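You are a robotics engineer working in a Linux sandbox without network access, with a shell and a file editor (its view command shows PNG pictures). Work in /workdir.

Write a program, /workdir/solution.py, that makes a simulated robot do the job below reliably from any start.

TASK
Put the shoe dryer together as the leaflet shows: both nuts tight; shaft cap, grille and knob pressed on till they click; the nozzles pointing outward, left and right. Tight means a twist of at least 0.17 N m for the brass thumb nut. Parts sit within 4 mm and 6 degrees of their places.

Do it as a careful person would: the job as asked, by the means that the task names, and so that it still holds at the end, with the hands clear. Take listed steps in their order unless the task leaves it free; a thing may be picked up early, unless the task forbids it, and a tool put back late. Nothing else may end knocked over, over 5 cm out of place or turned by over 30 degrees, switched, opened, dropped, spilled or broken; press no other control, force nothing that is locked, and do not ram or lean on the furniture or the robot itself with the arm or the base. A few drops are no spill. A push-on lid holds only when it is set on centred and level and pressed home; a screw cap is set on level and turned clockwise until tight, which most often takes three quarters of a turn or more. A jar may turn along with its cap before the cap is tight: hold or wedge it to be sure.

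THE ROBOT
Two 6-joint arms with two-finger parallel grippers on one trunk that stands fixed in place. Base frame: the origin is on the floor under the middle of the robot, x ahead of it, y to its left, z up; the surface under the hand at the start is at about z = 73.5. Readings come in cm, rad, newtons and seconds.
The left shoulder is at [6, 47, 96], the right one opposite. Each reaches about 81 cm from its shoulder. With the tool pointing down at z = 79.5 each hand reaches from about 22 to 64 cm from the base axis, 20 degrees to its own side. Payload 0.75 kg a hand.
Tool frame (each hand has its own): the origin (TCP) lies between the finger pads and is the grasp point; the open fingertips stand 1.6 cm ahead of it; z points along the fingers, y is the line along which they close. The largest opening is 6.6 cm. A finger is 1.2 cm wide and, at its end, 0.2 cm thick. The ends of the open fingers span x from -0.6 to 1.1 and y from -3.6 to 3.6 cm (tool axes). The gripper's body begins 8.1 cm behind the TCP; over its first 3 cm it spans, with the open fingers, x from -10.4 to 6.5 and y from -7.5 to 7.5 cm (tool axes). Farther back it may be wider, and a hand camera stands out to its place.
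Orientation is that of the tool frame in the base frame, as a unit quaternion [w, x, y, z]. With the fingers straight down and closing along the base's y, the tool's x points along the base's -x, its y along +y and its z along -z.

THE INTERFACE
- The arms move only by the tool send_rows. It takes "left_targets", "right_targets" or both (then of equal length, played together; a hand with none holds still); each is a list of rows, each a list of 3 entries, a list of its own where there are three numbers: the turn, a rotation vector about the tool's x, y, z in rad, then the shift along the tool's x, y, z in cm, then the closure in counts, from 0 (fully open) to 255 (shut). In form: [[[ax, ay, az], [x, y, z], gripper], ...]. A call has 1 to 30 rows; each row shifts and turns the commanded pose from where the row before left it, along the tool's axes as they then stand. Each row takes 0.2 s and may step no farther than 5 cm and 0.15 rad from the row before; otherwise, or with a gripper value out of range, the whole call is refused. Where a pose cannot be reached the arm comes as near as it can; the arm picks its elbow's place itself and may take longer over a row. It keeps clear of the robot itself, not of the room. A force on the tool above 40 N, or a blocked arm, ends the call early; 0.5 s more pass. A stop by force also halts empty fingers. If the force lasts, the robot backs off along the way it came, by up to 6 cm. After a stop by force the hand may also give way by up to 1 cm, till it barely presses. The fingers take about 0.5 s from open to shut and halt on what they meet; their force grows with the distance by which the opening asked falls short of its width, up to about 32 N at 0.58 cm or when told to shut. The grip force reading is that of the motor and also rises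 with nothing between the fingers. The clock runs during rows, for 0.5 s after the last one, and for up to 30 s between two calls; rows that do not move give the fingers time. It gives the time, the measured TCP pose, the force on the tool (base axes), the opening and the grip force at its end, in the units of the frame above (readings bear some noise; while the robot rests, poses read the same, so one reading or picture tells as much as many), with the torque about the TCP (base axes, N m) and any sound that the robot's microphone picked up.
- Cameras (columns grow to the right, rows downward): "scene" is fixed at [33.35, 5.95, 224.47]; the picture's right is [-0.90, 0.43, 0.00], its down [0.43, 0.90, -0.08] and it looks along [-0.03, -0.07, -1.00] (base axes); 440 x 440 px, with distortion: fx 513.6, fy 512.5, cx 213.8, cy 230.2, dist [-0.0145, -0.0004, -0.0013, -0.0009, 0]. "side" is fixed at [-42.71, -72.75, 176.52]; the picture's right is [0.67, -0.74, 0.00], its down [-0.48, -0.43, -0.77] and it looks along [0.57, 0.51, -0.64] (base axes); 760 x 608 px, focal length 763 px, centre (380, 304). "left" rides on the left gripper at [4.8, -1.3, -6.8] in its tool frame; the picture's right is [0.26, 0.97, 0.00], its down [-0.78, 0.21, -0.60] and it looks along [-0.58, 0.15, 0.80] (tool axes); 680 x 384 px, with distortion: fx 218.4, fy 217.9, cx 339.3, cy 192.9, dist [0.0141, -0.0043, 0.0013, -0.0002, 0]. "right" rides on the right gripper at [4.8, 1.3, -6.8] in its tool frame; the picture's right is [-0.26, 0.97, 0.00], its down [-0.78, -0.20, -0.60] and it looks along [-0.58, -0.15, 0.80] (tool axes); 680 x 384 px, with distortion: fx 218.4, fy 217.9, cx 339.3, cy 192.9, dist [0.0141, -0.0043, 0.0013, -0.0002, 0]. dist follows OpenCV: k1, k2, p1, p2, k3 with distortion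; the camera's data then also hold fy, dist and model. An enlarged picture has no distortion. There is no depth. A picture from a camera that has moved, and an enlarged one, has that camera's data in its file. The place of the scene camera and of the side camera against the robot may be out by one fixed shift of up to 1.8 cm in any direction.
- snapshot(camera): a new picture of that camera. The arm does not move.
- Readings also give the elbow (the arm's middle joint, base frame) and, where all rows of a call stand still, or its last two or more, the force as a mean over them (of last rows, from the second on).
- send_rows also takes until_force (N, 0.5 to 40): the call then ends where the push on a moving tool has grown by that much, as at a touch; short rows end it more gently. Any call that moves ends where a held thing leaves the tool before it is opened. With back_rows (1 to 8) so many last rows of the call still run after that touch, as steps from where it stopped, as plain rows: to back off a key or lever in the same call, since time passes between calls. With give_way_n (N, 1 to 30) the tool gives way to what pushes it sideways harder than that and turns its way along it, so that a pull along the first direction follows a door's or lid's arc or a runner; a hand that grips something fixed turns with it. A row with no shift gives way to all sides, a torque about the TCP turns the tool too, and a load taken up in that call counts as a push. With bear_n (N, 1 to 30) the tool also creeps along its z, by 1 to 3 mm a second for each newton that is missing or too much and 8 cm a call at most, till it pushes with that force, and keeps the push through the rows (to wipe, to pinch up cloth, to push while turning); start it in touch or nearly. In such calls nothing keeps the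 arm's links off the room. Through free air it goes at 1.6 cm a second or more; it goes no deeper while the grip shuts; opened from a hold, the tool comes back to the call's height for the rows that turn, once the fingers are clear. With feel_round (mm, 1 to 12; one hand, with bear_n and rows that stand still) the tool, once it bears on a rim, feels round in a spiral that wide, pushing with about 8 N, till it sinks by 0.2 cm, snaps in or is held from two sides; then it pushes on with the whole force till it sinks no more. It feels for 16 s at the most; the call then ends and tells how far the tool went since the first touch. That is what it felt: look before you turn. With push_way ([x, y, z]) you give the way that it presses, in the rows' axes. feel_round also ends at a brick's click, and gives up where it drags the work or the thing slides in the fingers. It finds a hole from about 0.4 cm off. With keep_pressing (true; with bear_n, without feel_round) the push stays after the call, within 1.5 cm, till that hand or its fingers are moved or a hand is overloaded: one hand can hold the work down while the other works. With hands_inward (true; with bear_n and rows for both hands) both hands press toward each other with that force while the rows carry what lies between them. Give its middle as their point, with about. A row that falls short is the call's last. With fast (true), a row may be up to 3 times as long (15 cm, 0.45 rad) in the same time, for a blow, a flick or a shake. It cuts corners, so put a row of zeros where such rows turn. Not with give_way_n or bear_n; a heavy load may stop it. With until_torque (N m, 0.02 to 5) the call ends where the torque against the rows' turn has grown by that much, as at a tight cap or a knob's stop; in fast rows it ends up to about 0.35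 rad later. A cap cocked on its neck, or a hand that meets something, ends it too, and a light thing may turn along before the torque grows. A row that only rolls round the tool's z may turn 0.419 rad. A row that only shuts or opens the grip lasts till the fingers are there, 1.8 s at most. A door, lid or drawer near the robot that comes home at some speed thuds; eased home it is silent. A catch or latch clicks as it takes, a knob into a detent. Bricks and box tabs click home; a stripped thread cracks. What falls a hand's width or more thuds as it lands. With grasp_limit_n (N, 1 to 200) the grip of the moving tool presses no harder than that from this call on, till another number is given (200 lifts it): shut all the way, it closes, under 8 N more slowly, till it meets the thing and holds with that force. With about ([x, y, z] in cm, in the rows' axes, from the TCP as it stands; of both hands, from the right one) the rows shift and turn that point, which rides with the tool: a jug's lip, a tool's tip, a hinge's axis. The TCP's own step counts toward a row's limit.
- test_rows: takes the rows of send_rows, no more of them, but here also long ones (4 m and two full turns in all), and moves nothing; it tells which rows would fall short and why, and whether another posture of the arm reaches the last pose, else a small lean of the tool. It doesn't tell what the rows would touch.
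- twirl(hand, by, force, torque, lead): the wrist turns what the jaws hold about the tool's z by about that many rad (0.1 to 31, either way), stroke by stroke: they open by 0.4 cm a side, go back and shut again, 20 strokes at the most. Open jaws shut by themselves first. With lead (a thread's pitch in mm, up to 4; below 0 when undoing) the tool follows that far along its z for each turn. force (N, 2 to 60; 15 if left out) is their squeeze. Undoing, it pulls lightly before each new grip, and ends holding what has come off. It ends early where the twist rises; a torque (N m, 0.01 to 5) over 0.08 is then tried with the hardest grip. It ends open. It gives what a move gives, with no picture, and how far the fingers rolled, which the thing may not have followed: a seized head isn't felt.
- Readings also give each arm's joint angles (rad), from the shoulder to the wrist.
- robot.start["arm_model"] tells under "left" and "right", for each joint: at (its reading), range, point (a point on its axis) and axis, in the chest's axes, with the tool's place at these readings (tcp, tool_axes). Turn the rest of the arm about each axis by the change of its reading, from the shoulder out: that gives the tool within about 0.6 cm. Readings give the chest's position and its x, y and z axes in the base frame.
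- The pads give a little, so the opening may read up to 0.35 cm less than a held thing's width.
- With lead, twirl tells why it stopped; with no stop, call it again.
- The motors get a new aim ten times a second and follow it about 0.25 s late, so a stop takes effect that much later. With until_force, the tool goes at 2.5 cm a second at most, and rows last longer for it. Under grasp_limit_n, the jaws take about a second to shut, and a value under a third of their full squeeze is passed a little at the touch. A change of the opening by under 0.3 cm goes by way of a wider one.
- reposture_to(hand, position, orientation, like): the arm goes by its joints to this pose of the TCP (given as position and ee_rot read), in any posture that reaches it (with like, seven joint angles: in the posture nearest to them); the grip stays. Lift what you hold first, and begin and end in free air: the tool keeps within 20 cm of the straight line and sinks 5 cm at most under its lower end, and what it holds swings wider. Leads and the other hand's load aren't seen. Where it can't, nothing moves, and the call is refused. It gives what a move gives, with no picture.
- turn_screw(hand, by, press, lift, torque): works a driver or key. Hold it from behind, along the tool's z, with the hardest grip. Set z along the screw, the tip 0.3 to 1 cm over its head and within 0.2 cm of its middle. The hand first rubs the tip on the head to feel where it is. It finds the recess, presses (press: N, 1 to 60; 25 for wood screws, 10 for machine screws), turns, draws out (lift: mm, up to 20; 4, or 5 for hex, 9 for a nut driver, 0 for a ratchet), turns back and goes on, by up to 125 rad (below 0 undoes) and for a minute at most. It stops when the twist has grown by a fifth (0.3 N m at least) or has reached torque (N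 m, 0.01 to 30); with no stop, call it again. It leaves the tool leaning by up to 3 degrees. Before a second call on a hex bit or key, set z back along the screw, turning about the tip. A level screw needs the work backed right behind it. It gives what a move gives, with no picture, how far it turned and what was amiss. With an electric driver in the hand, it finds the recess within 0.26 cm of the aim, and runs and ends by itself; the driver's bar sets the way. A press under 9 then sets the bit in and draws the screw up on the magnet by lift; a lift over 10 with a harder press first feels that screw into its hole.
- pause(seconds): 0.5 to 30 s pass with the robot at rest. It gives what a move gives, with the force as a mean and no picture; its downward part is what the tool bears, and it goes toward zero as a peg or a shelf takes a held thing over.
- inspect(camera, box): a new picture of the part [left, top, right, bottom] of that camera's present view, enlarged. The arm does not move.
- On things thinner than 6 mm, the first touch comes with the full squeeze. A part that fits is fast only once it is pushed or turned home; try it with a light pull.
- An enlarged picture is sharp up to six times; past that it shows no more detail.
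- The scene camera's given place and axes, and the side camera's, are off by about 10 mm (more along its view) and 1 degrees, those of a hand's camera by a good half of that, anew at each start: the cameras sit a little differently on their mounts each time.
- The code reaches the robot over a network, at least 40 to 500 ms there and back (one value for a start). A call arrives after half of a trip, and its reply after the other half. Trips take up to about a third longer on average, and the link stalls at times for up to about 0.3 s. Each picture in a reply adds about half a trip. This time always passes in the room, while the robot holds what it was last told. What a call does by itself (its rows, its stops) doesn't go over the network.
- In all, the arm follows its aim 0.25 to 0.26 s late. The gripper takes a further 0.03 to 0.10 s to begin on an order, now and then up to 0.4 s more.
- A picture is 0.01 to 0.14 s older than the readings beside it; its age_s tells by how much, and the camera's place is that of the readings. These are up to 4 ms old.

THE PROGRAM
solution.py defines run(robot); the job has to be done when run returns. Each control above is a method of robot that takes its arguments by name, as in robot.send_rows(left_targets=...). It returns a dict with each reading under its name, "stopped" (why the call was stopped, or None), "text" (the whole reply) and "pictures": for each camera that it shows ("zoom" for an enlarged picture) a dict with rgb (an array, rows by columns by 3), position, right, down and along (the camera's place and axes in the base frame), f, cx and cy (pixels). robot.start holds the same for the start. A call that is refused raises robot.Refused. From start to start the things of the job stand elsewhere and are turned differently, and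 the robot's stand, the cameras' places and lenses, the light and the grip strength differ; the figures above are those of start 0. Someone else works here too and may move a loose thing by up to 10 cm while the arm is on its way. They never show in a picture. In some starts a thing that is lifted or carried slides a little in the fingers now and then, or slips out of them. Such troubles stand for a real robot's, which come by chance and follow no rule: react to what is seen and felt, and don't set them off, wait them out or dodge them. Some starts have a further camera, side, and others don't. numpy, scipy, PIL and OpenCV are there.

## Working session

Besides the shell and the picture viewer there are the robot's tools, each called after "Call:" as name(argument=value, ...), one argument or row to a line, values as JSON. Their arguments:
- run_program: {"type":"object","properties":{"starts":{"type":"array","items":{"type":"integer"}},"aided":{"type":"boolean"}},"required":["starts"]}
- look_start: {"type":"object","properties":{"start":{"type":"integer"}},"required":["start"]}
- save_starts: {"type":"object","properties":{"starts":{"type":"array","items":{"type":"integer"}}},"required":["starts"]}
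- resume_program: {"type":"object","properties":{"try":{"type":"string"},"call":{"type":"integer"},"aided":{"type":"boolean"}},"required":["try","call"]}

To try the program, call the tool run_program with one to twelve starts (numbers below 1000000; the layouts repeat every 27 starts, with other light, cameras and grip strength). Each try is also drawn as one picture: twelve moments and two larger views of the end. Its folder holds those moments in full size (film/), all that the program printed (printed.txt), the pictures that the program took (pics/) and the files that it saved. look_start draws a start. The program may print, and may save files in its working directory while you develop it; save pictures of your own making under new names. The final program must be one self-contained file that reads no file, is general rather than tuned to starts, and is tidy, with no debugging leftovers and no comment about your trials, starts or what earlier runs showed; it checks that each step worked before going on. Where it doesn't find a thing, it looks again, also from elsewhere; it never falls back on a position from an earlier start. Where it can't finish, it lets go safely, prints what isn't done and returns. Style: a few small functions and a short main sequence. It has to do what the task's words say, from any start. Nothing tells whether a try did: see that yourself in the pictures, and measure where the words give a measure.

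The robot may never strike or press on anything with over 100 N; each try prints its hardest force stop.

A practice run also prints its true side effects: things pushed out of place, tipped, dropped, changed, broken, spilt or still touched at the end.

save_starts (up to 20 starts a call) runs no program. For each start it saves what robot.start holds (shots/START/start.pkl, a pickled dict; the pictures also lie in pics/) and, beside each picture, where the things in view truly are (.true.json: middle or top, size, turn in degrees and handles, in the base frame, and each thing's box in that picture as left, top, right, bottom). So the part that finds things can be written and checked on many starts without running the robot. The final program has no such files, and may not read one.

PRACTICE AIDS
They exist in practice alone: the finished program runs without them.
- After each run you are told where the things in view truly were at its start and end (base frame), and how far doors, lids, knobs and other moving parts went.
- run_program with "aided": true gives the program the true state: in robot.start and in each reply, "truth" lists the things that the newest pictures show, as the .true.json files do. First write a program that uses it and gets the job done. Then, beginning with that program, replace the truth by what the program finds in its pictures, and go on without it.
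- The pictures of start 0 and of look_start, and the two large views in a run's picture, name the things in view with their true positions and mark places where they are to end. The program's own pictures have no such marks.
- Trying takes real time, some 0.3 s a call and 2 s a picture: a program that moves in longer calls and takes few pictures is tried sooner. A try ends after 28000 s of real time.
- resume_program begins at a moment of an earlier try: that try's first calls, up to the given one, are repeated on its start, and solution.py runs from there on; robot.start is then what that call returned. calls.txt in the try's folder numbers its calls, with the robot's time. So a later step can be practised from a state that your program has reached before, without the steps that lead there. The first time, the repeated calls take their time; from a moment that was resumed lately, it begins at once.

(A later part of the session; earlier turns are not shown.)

```bash
cd /workdir; cat src/a_geom.py src/b_models.py
```

```text
import collections
import functools
import itertools
import math
import re

import cv2
import numpy as np
from scipy.interpolate import CubicSpline
from scipy.spatial import ConvexHull
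from scipy.spatial.transform import Rotation

TABLE = 73.5
UP = np.array([0.0, 0.0, 1.0])
DEG = math.pi / 180
inv = np.linalg.inv
norm = np.linalg.norm


# ---------------------------------------------------------------- poses

def pose(place=(0, 0, 0), axes=None):
    T = np.eye(4)
    T[:3, 3] = place
    if axes is not None:
        T[:3, :3] = axes
    return T


def turn(vector):
    return cv2.Rodrigues(np.array(vector, float))[0]


def turn_of(axes):
    return Rotation.from_matrix(axes).as_rotvec()


def cross(a, b):
    return a[..., [1, 2, 0]] * b[..., [2, 0, 1]] - a[..., [2, 0, 1]] * b[..., [1, 2, 0]]


def flat(x, y, z, yaw=0.0):
    return pose((x, y, z), turn((0, 0, yaw)))


def yaw_of(T):
    return math.atan2(T[1, 0] - T[0, 1], T[0, 0] + T[1, 1])


def wrap(angle):
    return (angle + math.pi) % (2 * math.pi) - math.pi


def unit(v):
    return v / np.maximum(norm(v, axis=-1, keepdims=True), 1e-9)


def carry(T, points):
    return np.asarray(points, float) @ T[:3, :3].T + T[:3, 3]


def shifted(T, shift):
    return pose(T[:3, 3] + shift, T[:3, :3])


def nudged(T, step, pivot):
    """T shifted by step[:3] and turned by step[3:] about pivot."""
    R = turn(step[3:])
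    return pose(pivot + step[:3] + R @ (T[:3, 3] - pivot), R @ T[:3, :3])


def offset(T, start, point=(0, 0, 0)):
    """Shift of a body point and turn that lead from start to T."""
    return np.r_[carry(T, point) - carry(start, point), turn_of(T[:3, :3] @ start[:3, :3].T)]


def between(a, b):
    """The shortest turn from direction a to direction b."""
    axis = cross(a, b)
    return turn(unit(axis) * math.atan2(norm(axis), np.dot(a, b)))


def angle_between(a, b):
    return math.atan2(norm(cross(a, b)), np.dot(a, b))


# ---------------------------------------------------------------- shapes

class Hull:
    """A convex solid."""

    def __init__(self, corners, planes=None):
        if planes is None:
            hull = ConvexHull(corners)
            corners = hull.points[hull.vertices]
            planes = np.unique(hull.equations.round(5), axis=0)
        self.corners, self.planes = corners, planes
        self.middle = corners.mean(0)
        self.radius = norm(corners - self.middle, axis=1).max()

    def moved(self, T):
        normals = self.planes[:, :3] @ T[:3, :3].T
        return Hull(carry(T, self.corners), np.c_[normals, self.planes[:, 3] - normals @ T[:3, 3]])

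    def gap(self, points):
        return (points @ self.planes[:, :3].T + self.planes[:, 3]).max(-1)

    def hides(self, points, eye, skin=0.04):
        rays = eye - points
        along = np.clip(((self.middle - points) * rays).sum(1) / (rays * rays).sum(1), 0, 1)
        hidden = norm(points + along[:, None] * rays - self.middle, axis=1) < self.radius
        if hidden.any():
            height = points[hidden] @ self.planes[:, :3].T + self.planes[:, 3] + skin
            rate = rays[hidden] @ self.planes[:, :3].T
            cut = -height / np.where(abs(rate) < 1e-9, 1e-9, rate)
            enter = np.where(rate < 0, cut, 0).max(1)
            hidden[hidden] = np.maximum(enter, 0) < np.where(rate >= 0, cut, 1).min(1)
        return hidden


class Shape:
    """What a thing shows: sharp edges (point, tangent, shade), round sections whose
    outline depends on the view (centre, axis, shade, radius, taper) and solid hulls.
    Shade is 1 where the inner (left) side is the lighter one, -1 the darker, 0 either."""

    def __init__(self, edges=(), sections=(), hulls=()):
        self.edges = np.reshape(edges, (-1, 7))
        self.sections = np.reshape(sections, (-1, 9))
        self.hulls = list(hulls)

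    def __add__(self, other):
        return Shape(np.r_[self.edges, other.edges], np.r_[self.sections, other.sections],
                     self.hulls + other.hulls)

    def moved(self, T):
        def move(rows):
            return np.c_[carry(T, rows[:, :3]), rows[:, 3:6] @ T[:3, :3].T, rows[:, 6:]]
        return Shape(move(self.edges), move(self.sections), [h.moved(T) for h in self.hulls])

    def at(self, *places):
        return sum((self.moved(flat(*p)) for p in places), Shape())

    def corners(self):
        return np.concatenate([h.corners for h in self.hulls] or [self.edges[:, :3]])

    def middle(self):
        return (self.corners.min(0) + self.corners.max(0)) / 2

    def radius(self):
        return norm(self.corners - self.middle, axis=1).max()

    def body(self):
        """Points spread through the inside."""
        points = np.random.default_rng(0).uniform(self.corners.min(0), self.corners.max(0), (1000, 3))
        return points[np.min([h.gap(points) for h in self.hulls], 0) < -0.08][:40]

    def contours(self, eye):
        """Points and tangents of all edges and outlines, as seen from eye."""
        centre, axis, shade, radius, taper = np.split(self.sections, [3, 6, 7, 8], axis=1)
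        rise = ((eye - centre) * axis).sum(1, keepdims=True)
        across = eye - centre - rise * axis
        cos = (radius + taper * rise) / np.maximum(norm(across, axis=1, keepdims=True), 1e-6)
        sin = np.sqrt(np.clip(1 - cos ** 2, 0, 1))
        rows = [self.edges]
        for side in (-1, 1):
            out = cos * unit(across) + side * sin * cross(axis, unit(across))
            point = centre + radius * out
            tangent = unit(cross(eye - point, out - taper * axis))
            rows.append(np.c_[point, tangent, shade][abs(cos[:, 0]) < 0.97])
        return np.concatenate(rows)


def circle(radius, z, shade=0, count=None):
    a = np.linspace(0, 2 * math.pi, count or 16 + 12 * round(radius * 2), endpoint=False)
    return Shape([(radius * math.cos(t), radius * math.sin(t), z, -math.sin(t), math.cos(t), 0, shade) for t in a])


def path(points, shade=0, spacing=0.25):
    shape = Shape()
    for a, b in itertools.pairwise(np.array(points, float)):
        count = max(1, round(norm(b - a) / spacing))
        shape += Shape([(*(a + (k + 0.5) / count * (b - a)), *unit(b - a), shade) for k in range(count)])
    return shape


def rectangle(x, y, z, shade=0, corner=0.0, spacing=0.25):
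    """The level outline from -x to x and -y to y, its corners rounded."""
    angles = np.linspace(0, math.pi / 2, 4 if corner else 1)
    points = [(a * (x - corner) + corner * math.cos(t), b * (y - corner) + corner * math.sin(t), z)
              for k, (a, b) in enumerate([(1, 1), (-1, 1), (-1, -1), (1, -1)]) for t in angles + k * math.pi / 2]
    return path(points + points[:1], shade, spacing)


def solid(*spans):
    return Shape(hulls=[Hull(np.array(list(itertools.product(*spans)), float))])


def block(x, y, low, high, shade=0, spacing=0.25):
    shape = solid((-x, x), (-y, y), (low, high)) + rectangle(x, y, high, shade, 0, spacing)
    for a, b in itertools.product((-x, x), (-y, y)):
        shape += path([(a, b, low), (a, b, high)], 0, spacing)
    return shape


def cone(r0, z0, r1, z1, shade=0, spacing=0.2):
    count = max(1, round((z1 - z0) / spacing))
    steps = (np.arange(count) + 0.5) / count
    sections = [(0, 0, z0 + s * (z1 - z0), 0, 0, 1, shade, r0 + s * (r1 - r0), (r1 - r0) / (z1 - z0)) for s in steps]
    corners = np.r_[circle(r0, z0, 0, 14).edges, circle(r1, z1, 0, 14).edges][:, :3]
    return Shape(sections=sections, hulls=[Hull(corners)])


def rod(radius, low, high, shade=0, spacing=0.2):
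    return cone(radius, low, radius, high, shade, spacing)


def ring(inner, outer, z):
    """A level ring that is lighter than what lies beside it."""
    return circle(inner, z, -1) + circle(outer, z, 1)


def bead(edges, radius, shade=0):
    """A rounded edge whose middle line runs along the given edges."""
    rows = edges.edges
    return Shape(sections=np.c_[rows[:, :6], np.tile((shade, radius, 0), (len(rows), 1))])


def horn(knots, count=28):
    """A bent pipe through the knots (x, z, radius); also the pose of its mouth."""
    curve = CubicSpline(np.linspace(0, 1, len(knots)), knots)
    steps = np.linspace(0, 1, count + 1)
    sections, frames = [], []
    for (x, z, r), (dx, dz, dr) in zip(curve(steps), curve(steps, 1)):
        frames.append(pose((x, 0, z), turn((0, math.atan2(dx, dz), 0))))
        sections.append((x, 0, z, *frames[-1][:3, 2], 0, r, dr / math.hypot(dx, dz)))
    rims = [circle(s[7] - 0.02, 0, 0, 12).moved(T).edges[:, :3] for s, T in zip(sections, frames)]
    hulls = [Hull(np.r_[a, b]) for a, b in itertools.pairwise(rims[::4])]
    return Shape(sections=sections, hulls=hulls), frames[-1]


# ---------------------------------------------------------------- the parts (cm, origin under the middle)

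FEET, RIM, DECK, SPIGOT = 0.2, 6.0, 6.4, 2.0
RINGS = [(9.2, 0), (-9.2, 0)]
GUIDES = [(4.2, 0), (-4.2, 0)]
STUDS = [(0, 5.6), (0, -5.6)]
TIMER = (5.2, -5.2)
SPIGOTS = [(10.2, 4.0), (-10.2, 4.0), (10.2, -4.0), (-10.2, -4.0)]
PEGS = [(x, 0) for x in (-10.65, -3.55, 3.55, 10.65)]
MARKS = {"housing": block(1.49, 1.28, 0.4, 5.12, 1, 0.3).at((5.22, -5.3, 0)),
         "lid": circle(0.435, 0.4, -1).at((*TIMER, 0)), "nut": circle(0.32, 0.9, -1, 30)}
PLATFORM = solid((-20, 17.5), (-61, 61), (76.8, 82.9)) + rod(9, 82.9, 100).at((6, 47, 0), (6, -47, 0))


def at_height(spots, z):
    return [(x, y, z) for x, y in spots]


def pin(radius, low, high, face, shade):
    return rod(radius, low, high - 0.2, shade) + circle(face, high, 1)


def box_shape():
    """The outside of the housing."""
    shape = rectangle(13.35, 7.45, 0.1, -1, 0.9, 0.5) + solid((-13.2, 13.2), (-7.2, 7.2), (0, 0.4))
    for k in (-1, 1):
        shape += solid((-13.0, 13.0), (k * 7.1, k * 7.5), (0.2, 5.85))
        shape += solid((k * 13.1, k * 13.5), (-7.0, 7.0), (0.2, 5.85))
    return shape


def pins_shape():
    """The studs and the timer's shaft."""
    return (pin(0.24, RIM, 7.85, 0.21, 0).at(*at_height(STUDS, 0))
            + pin(0.295, 5.2, 7.3, 0.21, -1).at((*TIMER, 0)))


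def inside_shape():
    """What the open housing shows."""
    corners = [(0.79, 2.72), (0.79, 3.59), (-0.79, 3.59), (-0.79, 2.72), (-0.49, 2.72), (-0.49, 3.31),
               (0.49, 3.31), (0.49, 2.72), (0.79, 2.72)]
    guide = path(at_height(corners, 3.4), 1) + solid((-0.75, 0.75), (3.35, 3.55), (0.4, 3.3))
    return (bead(rectangle(13.3, 7.28, 5.8, 0, 0.65, 0.4), 0.16)
            + ring(2.09, 2.41, 1.5).at(*at_height(RINGS, 0))
            + guide.at(*[(x, y, 0, a) for x, y in GUIDES for a in (0, math.pi)])
            + circle(2.04, 1.53, 1) + pin(0.29, 1.7, 4.75, 0.19, -1)
            + (rod(0.79, 0.4, RIM, -1, 0.4) + circle(0.79, RIM)).at(*at_height(STUDS, 0))
            + MARKS["housing"])


def lid_shape():
    spigot = (rod(1.3, 0.4, 2.15) + cone(1.3, 2.15, 1.19, 2.6) + ring(0.98, 1.19, 2.6) + circle(1.3, 0.4, -1))
    return (solid((-13.5, 13.5), (-7.5, 7.5), (0, 0.4)) + rectangle(13.5, 7.5, 0.4, 1, 0, 0.4)
            + circle(2.37, 0.4, -1) + circle(0.36, 0.4, -1).at(*at_height(STUDS, 0))
            + MARKS["lid"] + spigot.at(*at_height(SPIGOTS, 0)))


def filter_shape():
    frame = path([(0.2, -0.4, 0.79), (2.8, -0.4, 0.79), (2.8, -0.4, 4.36), (0.2, -0.4, 4.36), (0.2, -0.4, 0.79)], -1)
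    return block(3.2, 0.4, 0, 4.8, 1) + frame.at((0, 0, 0), (-3, 0, 0)).at((0, 0, 0, 0), (0, 0, 0, math.pi))


def grille_shape():
    rings = sum((circle(r, 1.17) for r in (2.19, 1.8, 1.59, 1.2, 0.99, 0.6)), Shape())
    return rod(2.8, 0.28, 1.17) + circle(2.8, 0.28) + circle(2.8, 1.17) + rod(2.3, 0, 0.28) + rings


def tube_shape(height):
    shoulder = height - SPIGOT
    return (rod(1.7, 0, shoulder - 0.04, -1) + circle(1.71, 0, -1) + circle(1.68, shoulder - 0.04)
            + rod(1.3, shoulder, height - 0.3) + circle(1.14, height) + circle(1.03, height, -1))


def nozzle_shape():
    pipe, mouth = horn([(-0.03, 2.4, 1.74), (0.275, 4.1, 1.59), (1.125, 5.165, 1.484),
                        (2.67, 5.93, 1.287), (4.21, 6.455, 1.036)])
    opening = circle(0.87, 0.03, -1, 40) + circle(0.98, 0.03, 0, 40)
    return pipe + opening.moved(mouth) + rod(1.72, 0, 2.4) + circle(1.72, 0)


SHAPES = {
    "housing": box_shape() + pins_shape() + inside_shape(),
    "closed housing": box_shape() + pins_shape() + lid_shape().at((0, 0, RIM)),
    "lid": lid_shape(),
    "fan": (Shape(hulls=rod(2.7, 0, 2.2).hulls) + ring(2.09, 2.7, 2.2) + ring(0.35, 0.7, 2.2)
            + circle(2.68, 0) + circle(2.7, 2.0, 1)),
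    "cap": (rod(0.7, 0, 1.2, 0, 0.1) + circle(0.7, 0, 0, 40) + circle(0.7, 1.2, 0, 40)
            + cone(0.7, 1.2, 0.37, 1.5) + circle(0.37, 1.5, 1, 30)),
    "filter": filter_shape(),
    "pot": rod(2.0, 0, 4.0) + circle(1.99, 0.05) + bead(circle(1.8, 3.97), 0.2) + Shape(hulls=rod(1.85, 4, 4.2).hulls),
    "nut": rod(1.19, 0, 0.9, 0, 0.1) + circle(1.19, 0, 0, 50) + circle(1.17, 0.9, 0, 70) + MARKS["nut"],
    "grille": grille_shape(),
    "knob": rod(1.2, 0, 1.35, 0, 0.1) + circle(1.19, 0, 0, 50) + circle(1.14, 1.46, 1, 70),
    "long tube": tube_shape(14.2),
    "short tube": tube_shape(8.2),
    "nozzle": nozzle_shape(),
    "rack": block(12.6, 2.4, 0, 0.8, 1, 0.4) + (rod(1.1, 0.8, 2.0) + circle(1.1, 2.0)).at(*at_height(PEGS, 0)),
    "stand": block(2.7, 3.8, 0, 2.4),
}


def finger_edges(width):
    """The fingers' outline as the hand camera sees it, in the tool frame."""
    shape = Shape()
    for k in (-1, 1):
        corners = [(1.49, 1.58, -1.5), (0.89, 0.15, 1.6), (0.89, 0, 1.6), (-0.12, 0, 1.6), (-2.09, 0.56, -4)]
        shape += path([(x, k * (width / 2 + y), z) for x, y, z in corners], -k, 0.12)
    return shape


FINGER = np.array([(1.6, -0.15, 0.9, 0, 0.2), (-1.5, -1.25, 1.5, 0.1, 1.6),
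                   (-5.5, -2.9, 3.1, 0.2, 3.1), (-8.1, -3, 3, 0.2, 3.1)])
PALM = [((-3, 3), (-8.2, 8.2), (-11, -8)), ((-11, -3), (-2.9, 2.9), (-14.5, -9.6)),
        ((3, 6.7), (-2.7, 2.7), (-11, -6.5)), ((-3.8, 3.8), (-3.8, 3.8), (-24, -11))]
PALM_HULLS = [solid(*spans).hulls[0] for spans in PALM]


def finger_hulls(width, margin=0.0):
    return [Hull(np.array([(x, k * (width / 2 + y), z + margin) for z, x0, x1, y0, y1 in FINGER
                           for x in (x0 - margin, x1 + margin) for y in (y0 - margin, y1 + margin)])) for k in (-1, 1)]


@functools.cache
def hand_points(width):
    """Points on the skin of the hand, in the tool frame; the fingers come first."""
    points = []
    for z in (1.6, 1.1, 0.5, -0.2, -1, -2, -3.2, -4.5, -6):
        x0, x1, y0, y1 = (np.interp(-z, -FINGER[:, 0], column) for column in FINGER.T[1:])
        points += [(x, k * (width / 2 + y), z) for x in np.linspace(x0, x1, 3) for y in (y0, y1) for k in (-1, 1)]
    for spans in PALM:
        grid = itertools.product(*[np.linspace(a, b, 2 + int((b - a) / 2.8)) for a, b in spans])
        points += [p for p in grid if any(v in span for v, span in zip(p, spans))]
    return np.array(points)
```

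```bash
cd /workdir; cat src/c_track.py src/d_chain.py
```

```text
# ---------------------------------------------------------------- fitting shapes to pictures

PAD = 48


class Lens:
    """A pinhole camera at a pose."""

    def __init__(self, picture, camera):
        self.f, self.centre = picture["f"], np.array([picture["cx"], picture["cy"]])
        self.size, self.camera, self.eye = np.array(picture["rgb"].shape[1::-1]), camera, camera[:3, 3]

    def local(self, points):
        return (points - self.camera[:3, 3]) @ self.camera[:3, :3]

    def pixels(self, points):
        p = self.local(points)
        return self.centre + self.f * p[..., :2] / np.maximum(p[..., 2:], 0.1)

    def inside(self, points, margin=3):
        at = self.pixels(points)
        return ((at > margin) & (at < self.size - 1 - margin)).all(-1) & (self.local(points)[..., 2] > 1)

    def on_level(self, pixels, z):
        """Where the rays of these pixels meet the height z."""
        flat_rays = (np.asarray(pixels, float) - self.centre) / self.f
        rays = flat_rays @ self.camera[:3, :2].T + self.camera[:3, 2]
        return self.camera[:3, 3] + rays * (z - self.camera[2, 3]) / np.minimum(rays[..., 2:], -0.05)


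class View(Lens):
    """An undistorted picture, its camera's pose and the solids that block it."""

    def __init__(self, picture, camera, blockers=()):
        super().__init__(picture, camera)
        self.rgb, self.blockers, self.maps = np.ascontiguousarray(picture["rgb"]), list(blockers), {}
        light = cv2.GaussianBlur(np.log(self.rgb.astype(np.float32) + 20), (0, 0), 0.9)
        gx, gy = (cv2.Sobel(light, -1, a, 1 - a, scale=1 / 8) for a in (1, 0))
        mean = np.full((1, 3), 1 / 3)
        self.tensor = cv2.merge([cv2.transform(g, mean) for g in (gx * gx, gx * gy, gy * gy)])
        self.slope = cv2.merge([cv2.transform(g, mean) for g in (gx, gy)])
        self.faint = max(0.018, 3.0 * math.sqrt(np.median(self.tensor[::4, ::4, 0])))

    def free(self, points):
        seen = self.inside(points)
        if seen.any():
            aim = unit(points[seen].mean(0) - self.eye)
            spread = math.acos(min(1, (unit(points[seen] - self.eye) @ aim).min()))
            for hull in self.blockers:
                way = hull.middle - self.eye
                far = math.sqrt(way @ way)
                if far < hull.radius or math.acos(min(1, way @ aim / far)) < spread + math.asin(hull.radius / far):
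                    seen[seen] = ~hull.hides(points[seen], self.eye)
        return seen

    def visible(self, shape, T, most=1200):
        """The contour samples of the shape at T (in its own frame) that this view shows."""
        eye = carry(inv(T), self.camera[:3, 3])
        rows = shape.contours(eye)
        rows = rows[self.free(carry(T, rows[:, :3]))]
        rows = rows[abs((unit(rows[:, :3] - eye) * rows[:, 3:6]).sum(1)) < 0.985]
        rows = rows[np.linspace(0, len(rows) - 1, min(len(rows), most)).astype(int)]
        for hull in shape.hulls:
            rows = rows[~hull.hides(rows[:, :3], eye)]
        return rows

    def project(self, rows, T):
        points = carry(T, rows[:, :3])
        at = self.pixels(points)
        along = unit(self.pixels(points + 0.01 * rows[:, 3:6] @ T[:3, :3].T) - at)
        return points, at, np.c_[-along[:, 1], along[:, 0]]

    def sample(self, image, at):
        at = at.astype(np.float32)
        return cv2.remap(image, at[..., 0], at[..., 1], cv2.INTER_LINEAR)

    def contrast(self, tensor, nx, ny):
        """Edge contrast across the normal (nx, ny), less that along it."""
        across = nx * nx * tensor[..., 0] + 2 * nx * ny * tensor[..., 1] + ny * ny * tensor[..., 2]
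        along = tensor[..., 0] + tensor[..., 2] - across
        return np.sqrt(np.maximum(across - 3 * along, 0))

    def nearest_edges(self, at, normals, shades, reach):
        """Per sample: the signed distance to the likeliest edge, and its strength."""
        steps = np.arange(-reach - 1, reach + 2)
        spots = at[:, None] + steps[:, None] * normals[:, None]
        along = 1.5 * np.c_[normals[:, 1], -normals[:, 0]][:, None]
        tensor = sum(self.sample(self.tensor, spots + k * along) for k in (-1, 0, 1)) / 3
        c = self.contrast(tensor, normals[:, :1], normals[:, 1:])
        left, mid, right = c[:, :-2], c[:, 1:-1], c[:, 2:]
        rise = (self.sample(self.slope, spots[:, 1:-1]) * normals[:, None]).sum(2) * shades[:, None]
        strength = (mid / (mid + 0.5 * self.faint)) ** 2 * ((mid > left) & (mid >= right) & (rise <= 0))
        best = np.arange(len(at)), (strength * np.exp(-(steps[1:-1] / (1.3 * reach)) ** 2)).argmax(1)
        fine = 0.5 * (left - right)[best] / np.minimum((left - 2 * mid + right)[best], -1e-9)
        return steps[1:-1][best[1]] + np.clip(fine, -0.5, 0.5), strength[best]

    def edge_maps(self, cell):
        """Coarse, padded maps of edge strength for eight directions."""
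        if cell not in self.maps:
            maps = []
            for a in np.arange(8) * math.pi / 8:
                c = self.contrast(self.tensor, math.cos(a), math.sin(a))
                c = cv2.dilate(c * c / (c * c + 2 * self.faint ** 2), np.ones((cell + 1, cell + 1)))
                maps.append(np.pad(cv2.GaussianBlur(c[cell // 2::cell, cell // 2::cell], (0, 0), 0.6), PAD))
            self.maps[cell] = maps
        return self.maps[cell]

    def best_shifts(self, shape, T, reach, count, paint=None):
        """Scores and poses, shifted across the view by up to reach cm, where the edges
        match best; with a paint mask, also where the body lies on that paint."""
        rows = self.visible(shape, T, 160)
        if len(rows) < 12:
            return []
        points, at, normals = self.project(rows, T)
        scale = self.f / self.local(points)[:, 2].mean()
        cell = int(np.clip(math.sqrt(reach * scale) / 2, 2, 8))
        n = min(math.ceil(reach * scale / cell), PAD - 2)
        maps = self.edge_maps(cell)
        bins = np.round(np.arctan2(normals[:, 1], normals[:, 0]) * 8 / math.pi).astype(int) % 8
        corners = (at // cell).astype(int) + PAD - n
        score = sum(maps[b][v:v + 2 * n + 1, u:u + 2 * n + 1] for b, (u, v) in zip(bins, corners)) / len(at)
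        if paint is not None:
            grid = cell * np.stack(np.meshgrid(*[np.arange(-n, n + 1)] * 2), -1).reshape(-1, 2)
            body = self.sample(paint, self.pixels(carry(T, shape.body))[:, None] + grid)
            score *= body.mean(0).reshape(score.shape) ** 0.5
        peaks = np.argwhere(score == cv2.dilate(score, np.ones((5, 5))))
        peaks = peaks[np.argsort(-score[tuple(peaks.T)])[:count]]
        middle = points.mean(0)
        aims = middle + (peaks[:, ::-1] - n) @ self.camera[:3, :2].T * cell / scale
        return [(score[tuple(p)], pose(self.eye, between(middle - self.eye, aim - self.eye)) @ pose(-self.eye) @ T)
                for p, aim in zip(peaks, aims)]


class Fit:
    """A fitted pose, the share of its edges that were found, and its covariance about the middle."""

    def __init__(self, T, score=0.0, count=0, cover=np.eye(6) * 99, middle=(0, 0, 0)):
        self.T, self.score, self.count, self.cover, self.middle = T, score, count, cover, middle
        self.spread = np.sqrt(np.diag(cover))


def doubt(shift, tilt, axes=np.eye(3)):
    """Information matrix for a pose known to shift (cm) and tilt (degrees) along axes."""
    sigma = np.r_[np.broadcast_to(shift, 3), np.broadcast_to(tilt, 3) * DEG]
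    frame = np.kron(np.eye(2), axes)
    return frame @ np.diag(sigma ** -2.0) @ frame.T


def edge_equations(view, rows, T, pivot, reach):
    points, at, normals = view.project(rows, T)
    miss, strength = view.nearest_edges(at, normals, rows[:, 6], reach)
    p = view.local(points)
    pull = np.c_[normals, -(normals * p[:, :2]).sum(1) / p[:, 2]] * (view.f / p[:, 2:]) @ view.camera[:3, :3].T
    return np.c_[pull, cross(points - pivot, pull)], miss, strength, view.f / p[:, 2]


def refine(shape, views, T, prior, information, reaches=(9, 6, 4, 3, 2, 2)):
    """Move T till the shape's edges lie on those of the views."""
    middle = shape.middle
    for k, reach in enumerate(reaches):
        if k % 2 == 0:
            seen = [(v, rows) for v in views for rows in [v.visible(shape, T)] if len(rows) > 5]
        if not seen:
            return Fit(T)
        pivot = carry(T, middle)
        parts = [edge_equations(v, rows, T, pivot, reach) for v, rows in seen]
        J, miss, strength, scale = (np.concatenate(p) for p in zip(*parts))
        noise = np.hypot(0.6, 0.012 * scale)
        drift, step = offset(T, prior, middle), np.zeros(6)
        for width in (0.6 * reach, 0.35 * reach, 0.2 * reach):
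            weight = strength / (1 + ((miss - J @ step) / np.hypot(width, noise)) ** 2) ** 2
            weight *= 0.15 / (noise ** 2 + 0.01 * reach ** 2)
            H = J.T @ (J * weight[:, None]) + information
            step = np.linalg.solve(H, J.T @ (weight * miss) - information @ drift)
        T = nudged(T, step, pivot)
    score = np.mean(strength * np.exp(-0.5 * ((miss - J @ step) / (1.6 * noise)) ** 2))
    return Fit(T, score, len(miss), inv(H), middle)


def locate(shape, views, prior, information, reach=0.0, tries=3):
    """The best fit within about reach cm of the prior pose."""
    starts = [prior] + ([T for _, T in views[0].best_shifts(shape, prior, reach, tries)] if reach else [])
    fits = [refine(shape, views, T, prior, information) for T in starts]
    most = max(f.count for f in fits)
    return max(fits, key=lambda f: f.score * min(1, f.count / (0.6 * most + 1)))


# ---------------------------------------------------------------- kinematics and calibration

SIDES = ("left", "right")
REACH = 59.7
JOINTS_LOW = np.array([-1.9, -1.2, 0, -1.75, 0.2, -2.9])
JOINTS_HIGH = np.array([1.9, 1.16, 2.85, 1.75, 2.08, 2.9])


def about_y(a):
    c, s = math.cos(a), math.sin(a)
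    return np.array([[c, 0, s], [0, 1, 0], [-s, 0, c]])


def about_z(a):
    c, s = math.cos(a), math.sin(a)
    return np.array([[c, -s, 0], [s, c, 0], [0, 0, 1]])


def camera_pose(picture):
    u, _, v = np.linalg.svd(np.c_[picture["right"], picture["down"], picture["along"]])
    return pose(picture["position"], u @ v)


def read_pose(reply, side):
    w, x, y, z = reply[side + "_ee_rot"]
    return pose(reply[side + "_position"], Rotation.from_quat([x, y, z, w]).as_matrix())


class Chain:
    """One arm's geometry, in the angles swing, shoulder, elbow, roll, pitch and spin."""

    def __init__(self, start, side):
        model = start["arm_model"][side]
        _, shoulder, _, elbow, _, wrist, _ = np.array(model["point"])
        self.shoulder = shoulder + start["chest position"]
        self.upper, self.lower, self.hand = norm(elbow - shoulder), norm(wrist - elbow), norm(model["tcp"] - wrist)
        self.bend = angle_between(UP, elbow - shoulder) - model["at"][1]

    def links(self, q):
        """Elbow, wrist and tool pose."""
        swing = about_z(q[0])
        elbow = self.shoulder + self.upper * (swing @ about_y(q[1] + self.bend))[:, 2]
        forearm = swing @ about_y(q[1] + q[2])
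        wrist = elbow + self.lower * forearm[:, 2]
        axes = forearm @ about_z(q[3]) @ about_y(q[4]) @ about_z(q[5])
        return elbow, wrist, pose(wrist + self.hand * axes[:, 2], axes)

    def tool(self, q):
        return self.links(q)[2]

    def levers(self, q, point):
        """How a point of the tool moves with each joint."""
        return np.array([carry(self.tool(q + d), point) - carry(self.tool(q), point) for d in np.eye(6) * 1e-5]) / 1e-5

    def wrist(self, T):
        """Where the wrist is from the shoulder; like joints, it takes one pose or many."""
        return T[..., :3, 3] - self.hand * T[..., :3, 2] - self.shoulder

    def joints(self, T):
        x, y, z = np.moveaxis(self.wrist(T), -1, 0)
        square = x * x + y * y + z * z - self.upper ** 2 - self.lower ** 2
        knee = np.arccos(np.clip(square / (2 * self.upper * self.lower), -1, 1))
        lift = np.arctan2(self.lower * np.sin(knee), self.upper + self.lower * np.cos(knee))
        swing, upper = np.arctan2(y, x), np.arctan2(np.hypot(x, y), z) - lift
        c, s, down, out = np.cos(swing), np.sin(swing), np.cos(upper + knee), np.sin(upper + knee)
        forearm = np.stack([c * down, s * down, -out, -s, c, 0 * c, c * out, s * out, down], -1)
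        M = forearm.reshape(*np.shape(c), 3, 3) @ T[..., :3, :3]
        return np.stack([swing, upper - self.bend, knee + self.bend, np.arctan2(M[..., 1, 2], M[..., 0, 2]),
                         np.arccos(np.clip(M[..., 2, 2], -1, 1)), np.arctan2(M[..., 2, 1], -M[..., 2, 0])], -1)

    def strain(self, T):
        """How awkward a pose is for the arm: infinite where it is out of reach."""
        q, far = self.joints(T), norm(self.wrist(T), axis=-1)
        room = np.minimum(q - JOINTS_LOW, JOINTS_HIGH - q).min(-1)
        cost = 0.6 * np.maximum(far - 57, 0) + 6 * np.maximum(0.3 - room, 0) + 0.1 * np.maximum(25 - far, 0)
        return np.where((room > 0) & (far < REACH), cost, np.inf)


class Calibration:
    """A Kalman filter for the joints' errors, the cameras' mounts and the housing's place."""

    SLOTS = {"left": 0, "right": 15, "scene": 30, "side": 36, "housing": 42}

    def __init__(self, start):
        self.chains = {side: Chain(start, side) for side in SIDES}
        self.mounts = {name: camera_pose(picture) for name, picture in start["pictures"].items()}
        for side in SIDES:
            self.mounts[side] = inv(read_pose(start, side)) @ self.mounts[side]
        arm = np.r_[[0.4] * 3, np.array([0.7] * 3 + [0.6, 0.5, 0.5, 3, 3, 3, 0.4, 0.4, 0.4]) * DEG]
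        fixed = [1.2] * 3 + [1.2 * DEG] * 3
        self.state, self.cover = np.zeros(45), np.diag(np.r_[arm, arm, fixed, fixed, 9, 9, 1] ** 2)

    def errors(self, side, q, state=None):
        """How far the joints truly lie from their readings: zero errors and sag."""
        x = (self.state if state is None else state)[self.SLOTS[side] + 6:]
        pitch = q[1] + q[2]
        sag = (0, x[6] * math.sin(q[1] + 0.2), x[7] * math.sin(pitch), 0, x[8] * math.sin(pitch + q[4]), 0)
        return x[:6] + sag

    def mount(self, name, state=None):
        x = (self.state if state is None else state)[self.SLOTS[name]:]
        return self.mounts[name] @ pose(x[:3], turn(x[3:6]))

    def camera(self, name, q=None, state=None):
        if name not in SIDES:
            return self.mount(name, state)
        return self.chains[name].tool(q + self.errors(name, q, state)) @ self.mount(name, state)

    def housing(self, state=None):
        x, y, yaw = (self.state if state is None else state)[-3:]
        return flat(x, y, TABLE + FEET, yaw)

    def doubt_housing(self, shift, yaw, T=None):
        if T is not None:
            self.state[-3:] = *T[:2, 3], yaw_of(T)
        self.cover[-3:, -3:] += np.diag([shift ** 2, shift ** 2, yaw ** 2])

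    def update(self, miss, cover):
        """Take in a measurement whose miss(state) should be zero; tell how unlikely it was."""
        x = self.state.copy()
        for _ in range(2):
            here = miss(x)
            J = np.array([miss(x + d) - here for d in np.eye(len(x)) * 1e-5]).T / 1e-5
            news, spread = J @ (x - self.state) - here, J @ self.cover @ J.T + cover
            surprise = math.sqrt(news @ np.linalg.solve(spread, news))
            gain = self.cover @ J.T @ inv(spread + cover * max(0, surprise - 3.5) ** 2)
            x = self.state + gain @ news
        self.state, self.cover = x, self.cover - gain @ J @ self.cover
        return surprise

    def see_housing(self, name, q, view, fit):
        seen = inv(view.camera) @ fit.T
        return self.update(lambda x: offset(self.camera(name, q, x) @ seen, self.housing(x), fit.middle),
                           4 * fit.cover + inv(doubt(0.04, 0.12)))

    def see_fingers(self, side, view, fit):
        seen = inv(view.camera) @ fit.T
        return self.update(lambda x: offset(self.mount(side, x) @ seen, np.eye(4), fit.middle),
                           4 * fit.cover + inv(doubt(0.02, 0.15)))
```

```bash
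cd /workdir; cat src/e_arm.py src/i_cell.py
```

```text
# ---------------------------------------------------------------- moving and looking

OPEN = 6.6
STIFFNESS = np.array([300, 320, 170, 65, 65, 65]) * 100
STRIDE = np.array([3.5, 3.5, 4, 4, 4, 5.5]) * DEG


class Trouble(Exception):
    """A step that did not work out."""


def closure_for(width):
    return round(255 * float(np.clip(1 - width / OPEN, 0, 1)))


def steps_between(a, b, size):
    count = max(1, math.ceil(np.max(np.abs(b - a) / size)))
    return [a + (b - a) * k / count for k in range(1, count + 1)]


def line(start, end, spacing):
    step = offset(end, start)
    count = max(1, math.ceil(norm(step[:3]) / spacing), math.ceil(norm(step[3:]) / 0.1))
    return [nudged(start, step * k / count, start[:3, 3]) for k in range(1, count + 1)]


def zoom_box(view, middle, radius):
    """The part of a view that holds a ball, or None where enlarging gains little."""
    half = max(radius * view.f / max(view.local(middle)[2], 1), view.size[1] / 12) * view.size / view.size[1]
    if half[1] > 0.4 * view.size[1]:
        return None
    at = np.clip(view.pixels(middle), half, view.size - 1 - half)
    return [int(v) for v in np.round(np.r_[at - half, at + half])]


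class Arm:
    """One arm. Poses given to it and by it are true ones; joint angles are as read."""

    def __init__(self, robot, side, calibration):
        self.robot, self.side, self.calibration = robot, side, calibration
        self.chain, self.lens = calibration.chains[side], robot.start["pictures"][side]
        self.lag, self.stiction = np.zeros(6), np.array([0.13, 1.2, 0.3, 0.15, 0.22, 0.15]) * DEG
        self.closure, self.load, self.held, self.snapped = 0, None, None, False
        self.note(robot.start)

    def note(self, reply):
        self.reply = reply
        self.q = self.chain.joints(read_pose(reply, self.side))
        self.width = reply[self.side + "_grip_width"]
        self.force = np.array(reply[self.side + "_contact_force"])
        self.snapped |= bool(re.search("heard:.*(snap|click)", reply["text"]))
        if self.load:
            self.load.T = self.tool() @ self.held

    def tool(self, q=None):
        q = self.q if q is None else q
        return self.chain.tool(q + self.calibration.errors(self.side, q))

    def joints_for(self, T):
        q = self.chain.joints(T)
        return q - self.calibration.errors(self.side, q)

    def send(self, aims, **options):
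        """Send the commanded poses that follow the present one as rows."""
        rows, last = [], self.chain.tool(self.q + self.lag)
        for aim in aims:
            for T in line(last, aim, 4.5):
                step, last = inv(last) @ T, T
                rows.append([turn_of(step[:3, :3]).tolist(), step[:3, 3].tolist(), self.closure])
        for k in range(0, len(rows), 30):
            self.note(self.robot.send_rows(**{self.side + "_targets": rows[k:k + 30]}, **options))
            if self.reply["stopped"]:
                break
        return self.reply["stopped"]

    def play(self, q):
        """How far each joint's aim has to lead before friction lets it follow."""
        lever = norm(self.chain.links(q)[1][:2] - self.chain.shoulder[:2])
        return self.stiction * (1, 0.23 + 0.0154 * lever, 1, 1, 1, 1)

    def follow(self, path, **options):
        """Go through these joint angles, leading each joint by its play."""
        lag, last, run, aims = self.lag, self.q, np.zeros(6), [self.chain.tool(self.q + self.lag)]
        for q in path:
            run, play = np.where(run * (q - last) >= 0, run, 0) + q - last, self.play(q)
            lag = lag.clip(-play, play)
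            lag = lag + (np.sign(run) * play - lag) * np.clip(abs(run) / (0.12 * DEG) - 0.3, 0, 1)
            aims.append(self.chain.tool(q + lag))
            last = q
        stopped = self.send(aims[1:], **options)
        if stopped:
            way = unit(aims[-1][:3, 3] - aims[-2][:3, 3])
            here = self.chain.tool(self.q)[:3, 3]
            aim = min(aims[1:], key=lambda T: norm(T[:3, 3] - here))
            self.lag = self.chain.joints(shifted(aim, way * (way @ (here - aim[:3, 3])))) - self.q
        elif options:
            self.lag = last + lag - self.q
        else:
            reversed_ = (abs(run) > 1.5 * DEG) & (self.lag * np.sign(run) < -0.6 * play)
            self.stiction += 0.15 * reversed_ * np.clip((last - self.q) * np.sign(run), -self.stiction, 0.5 * DEG)
            self.lag = np.where(abs(run) > DEG, lag, np.clip(last + lag - self.q, -play, play))
        return stopped

    def lead(self, change):
        """Change the joints' aims by this much."""
        aim = self.q + self.lag + change
        self.send([self.chain.tool(aim)])
        self.lag = aim - self.q

    def nudge(self, step, pivot):
        self.lead(self.joints_for(nudged(self.tool(), step, pivot)) - self.joints_for(self.tool()))

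    def bear(self, force, point):
        """One step toward bearing on a point of the tool with this force and no other."""
        self.lead(0.7 * self.chain.levers(self.q, point) @ (self.force - force) / STIFFNESS)

    def relax(self):
        self.lead(-self.lag)

    def glide(self, T, spacing=2.0, **options):
        return self.follow([self.joints_for(P) for P in line(self.tool(), T, spacing)], **options)

    def swing(self, T):
        return self.follow(steps_between(self.q, self.joints_for(T), STRIDE))

    def ease(self, T, force):
        """Go straight to T unless something holds the tool back; tell how far is left."""
        for _ in range(3):
            before = norm((T - self.tool())[:3, 3])
            stopped = self.glide(T, 0.5, until_force=force)
            left = norm((T - self.tool())[:3, 3])
            print("   ease", round(before, 2), "left", round(left, 2), self.force, str(stopped)[:40])  #dbg
            if not stopped or left < 0.12 or before - left < 0.25:
                break
        return left

    def settle(self, T, point=(0, 0, 1.6), within=0.07, tries=6):
        """Correct till the tool's point lies over its place; tell the miss."""
        for k in range(tries + 1):
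            miss = offset(T, self.tool(), point)
            if k == tries or norm(miss[:2]) < within and abs(miss[2]) < 0.3 and norm(miss[3:]) < 1.2 * DEG:
                return miss
            self.glide(shifted(T, -UP * miss[2] * (abs(miss[2]) < 0.3)))

    def grip(self, width, **options):
        self.closure = closure_for(width)
        self.send([self.chain.tool(self.q + self.lag)] * 2, **options)

    def hulls(self):
        """Solids that stand for the hand and the arm."""
        elbow, wrist, _ = self.chain.links(self.q)
        hulls = [hull.moved(self.tool()) for hull in finger_hulls(self.width, 0.5) + PALM_HULLS]
        for a, b in ((self.chain.shoulder, elbow), (elbow, wrist)):
            hulls += rod(5, -4, norm(b - a) + 4).moved(pose(a, between(UP, b - a))).hulls
        return hulls

    def camera(self):
        return self.calibration.camera(self.side, self.q)

    def look(self, middle=None, radius=None, kind=View):
        """The hand camera's whole view, or the enlarged part round a ball."""
        height, width = self.lens["rgb"].shape[:2]
        box = None if middle is None else zoom_box(Lens(self.lens, self.camera()), middle, radius)
        picture = self.robot.inspect(camera=self.side, box=box or [0, 0, width, height])["pictures"]["zoom"]
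        return kind(picture, self.camera(), [hull.moved(self.tool()) for hull in finger_hulls(self.width, 0.1)])

    def find_fingers(self):
        """Measure how the camera sits on the hand."""
        for radius, reach, depths in ((99, 1.5, np.arange(-3, 4) * 0.5), (3.5, 0.2, [0])):
            shape, tool = finger_edges(self.width), self.tool()
            view = self.look(carry(tool, (0, 0, 1)), radius)
            view.blockers = []
            fits = [locate(shape, [view], shifted(tool, d * view.camera[:3, 2]), doubt(0.6, 0.8), reach) for d in depths]
            fit = refine(shape, [view], max(fits, key=lambda f: f.score).T, tool, doubt(0.6, 0.8))
            print(self.side, "fingers", round(fit.score, 2), offset(fit.T, tool, (0, 0, 1.6))[:3])  #dbg
            if fit.score < 0.66:
                return False
            self.calibration.see_fingers(self.side, view, fit)
        return True


# ---------------------------------------------------------------- looking round and getting about

def mosaic(robot, name):
    """A fixed camera's view at three times its size, put together from enlarged parts."""
    height, width = robot.start["pictures"][name]["rgb"].shape[:2]
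    w, h = width // 3 + 2, height // 3 + 2
    tiles = [robot.inspect(camera=name, box=[u, v, u + w, v + h])["pictures"]["zoom"]
             for u in (0, (width - w) // 2, width - w) for v in (0, (height - h) // 2, height - h)]
    whole = dict(tiles[0], rgb=np.zeros((3 * height, 3 * width, 3), np.uint8), f=3 * robot.start["pictures"][name]["f"])
    whole["cx"], whole["cy"] = (tiles[0][c] * whole["f"] / tiles[0]["f"] for c in ("cx", "cy"))
    for tile in tiles:
        k = whole["f"] / tile["f"]
        place = np.array([[k, 0, whole["cx"] - k * tile["cx"]], [0, k, whole["cy"] - k * tile["cy"]]])
        cv2.warpAffine(tile["rgb"], place, (3 * width, 3 * height), whole["rgb"], cv2.INTER_LINEAR, cv2.BORDER_TRANSPARENT)
    return whole


def gazes(target, distances):
    """Tool poses that point at a place from above."""
    return np.array([pose(target, about_z(way * DEG) @ about_y(lean * DEG) @ about_z(spin * DEG) @ DOWNWARD) @ pose((0, 0, -far))
                     for far in distances for lean in (0, 15, 30, 45) for way in range(0, 360 if lean else 1, 30)
                     for spin in range(0, 360, 30)])


class Cell:
    """The robot at its bench."""

    def __init__(self, robot):
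        self.robot, self.calibration = robot, Calibration(robot.start)
        self.arms = {side: Arm(robot, side, self.calibration) for side in SIDES}
        self.bench, self.busy = Bench(self.calibration.chains), None

    def rest_pose(self, arm):
        return pose((24, math.copysign(66, arm.chain.shoulder[1]), 106), DOWNWARD)

    def use(self, side):
        """Hand out one arm, with the other out of its way; with no side, both are."""
        if self.busy not in (None, side):
            self.travel(self.arms[self.busy], self.rest_pose(self.arms[self.busy]))
        self.busy = side
        return self.arms.get(side)

    def rising(self, arm, T, height):
        """Joint angles from T upward, drawn in where the arm's reach ends."""
        path = []
        for rise in np.arange(2, height + 1, 2):
            P = shifted(T, rise * UP)
            wrist = arm.chain.wrist(P)
            most = math.sqrt(max(58.5, norm(arm.chain.wrist(T))) ** 2 - wrist[2] ** 2)
            path.append(arm.joints_for(shifted(P, np.r_[wrist[:2] * min(0, most / norm(wrist[:2]) - 1), 0])))
        return path

    def travel(self, arm, T):
        """Go to T up, across and down, by the roomiest way."""
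        terrain = self.bench.terrain(arm.load)
        points = hand_points(round(arm.width, 1))
        if arm.load:
            points = np.r_[points, carry(arm.held, np.r_[arm.load.shape.corners, arm.load.shape.edges[::6, :3]])]

        def risk(path, spare):
            if not path:
                return 0
            room = terrain.clearance(carry_all(np.array([arm.tool(q) for q in path]), points) - spare * UP)
            return np.where(room < 0, 50, 1 / (room + 0.2) - 0.26).sum() + 0.03 * len(path)

        ups, downs = ([[q] + self.rising(arm, P, h) for h in (0, 4, 8, 12, 18, 24)]
                      for q, P in ((arm.q, arm.tool()), (arm.joints_for(T), T)))
        ups, downs = ([(risk(path[1:], 0), path) for path in paths] for paths in (ups, downs))
        ways = []
        for (up_risk, up), (down_risk, down) in itertools.product(ups, downs):
            across = steps_between(up[-1], down[-1], STRIDE)
            ways.append((up_risk + down_risk + risk(up[-1:] + across, 2.5), up[1:] + across + down[-2::-1]))
        cost, path = min(ways, key=lambda way: way[0])
        print("  travel", arm.side, T[:3, 3], "risk", round(cost, 1), len(path))  #dbg
        stopped = arm.follow(path)
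        if stopped:
            raise Trouble(f"the {arm.side} arm was stopped: {stopped}")

    def screened(self, view, *without):
        """The view, knowing what else stands in it."""
        view.blockers += [hull for thing in self.bench.things if thing not in without for hull in thing.hulls()]
        return view

    def shift_housing(self, T):
        """Take T as the housing's pose; what is fitted goes with it."""
        change = T @ inv(self.bench.housing.T)
        for thing in self.bench.things:
            if thing.slot or thing.kind == "housing":
                thing.T = change @ thing.T

    def landmark(self, view):
        """The shape that the housing shows by now, and the view to see it in."""
        lid = [thing for thing in self.bench.all("lid") if thing.slot]
        return SHAPES["closed housing" if lid else "housing"], self.screened(view, self.bench.housing, *lid)

    def sight_housing(self, arm, reach):
        """Improve the calibration and the housing's place from the hand camera's view."""
        shape, view = self.landmark(arm.look())
        T, unsure = self.bench.housing.T, doubt(0.3 + reach / 3, 0.5 + reach / 2)
        fits = [locate(shape, [view], T @ flat(0, 0, 0, yaw * DEG), unsure, reach) for yaw in ([0, -6, 6] if reach > 3 else [0])]
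        fit = max(fits, key=lambda fit: fit.score)
        print("  housing", round(fit.score, 2), fit.count, offset(fit.T, T)[:3], offset(fit.T, T)[3:] / DEG)  #dbg
        show(view, (shape, fit.T))  #dbg
        if fit.score < 0.3 or fit.count < 100:
            return False
        self.calibration.see_housing(arm.side, arm.q, view, fit)
        self.shift_housing(self.calibration.housing())
        arm.note(arm.reply)
        return True

    def study_housing(self, side, views, reach):
        """Look at the housing in postures that differ widely."""
        arm, tools = self.use(side), gazes(carry(self.bench.housing.T, (0, 0, 4)), (20, 25))
        cost = efforts(arm.chain, tools + pose(-6 * UP) - np.eye(4), self.bench.terrain(), OPEN) + arm.chain.strain(tools)
        spins = arm.chain.joints(tools)[:, 5]
        cost += 0.5 * abs(spins - arm.q[5])
        for _ in range(views + 3):
            best = cost.argmin()
            self.travel(arm, tools[best])
            cost += 3 * np.exp(-((spins - spins[best]) / 0.9) ** 2)
            if self.sight_housing(arm, reach):
                views, reach = views - 1, min(reach, 3)
                if not views:
                    return
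        raise Trouble(f"the {side} hand's camera does not find the housing")

    def overview(self):
        """The scene camera's view, with the arms out of it."""
        self.use(None)
        blockers = PLATFORM.hulls + [hull for arm in self.arms.values() for hull in arm.hulls()]
        view = Survey(mosaic(self.robot, "scene"), self.calibration.camera("scene"), blockers)
        view.edge = view.table_edge()
        return view

    def calibrate(self):
        """Find the housing, and tune the cameras and both arms on it."""
        for arm in self.arms.values():
            arm.swing(shifted(arm.tool(), 6 * UP))
            arm.swing(self.rest_pose(arm))
            arm.find_fingers()
        view = self.overview()
        T, = view.take("housing", 1)
        self.calibration.doubt_housing(0, 0, T)
        view.blockers = []
        self.calibration.see_housing("scene", None, view, refine(SHAPES["housing"], [view], T, T, doubt(1, 1)))
        self.bench.things = [Thing("housing", T)]
        for side in reversed(SIDES):
            self.study_housing(side, 2, 9)

    def take_stock(self):
        """Find all loose things anew."""
        bench, view = self.bench, self.overview()
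        bench.things = [thing for thing in bench.things if thing not in bench.loose()]
        view.claim([hull for thing in bench.things if thing.slot or thing is bench.housing for hull in thing.hulls()])
        for kind in list(KINDS)[1:]:
            if bench.missing(kind):
                bench.things += [Thing(kind, T) for T in view.take(kind, bench.missing(kind))]
            if kind == "lid":
                view.claim_backdrop()
        bench.furnish()
        view.claim([hull for thing in bench.things for hull in thing.hulls()])
        bench.ground, bench.table = view.clutter(bench.grid)
```

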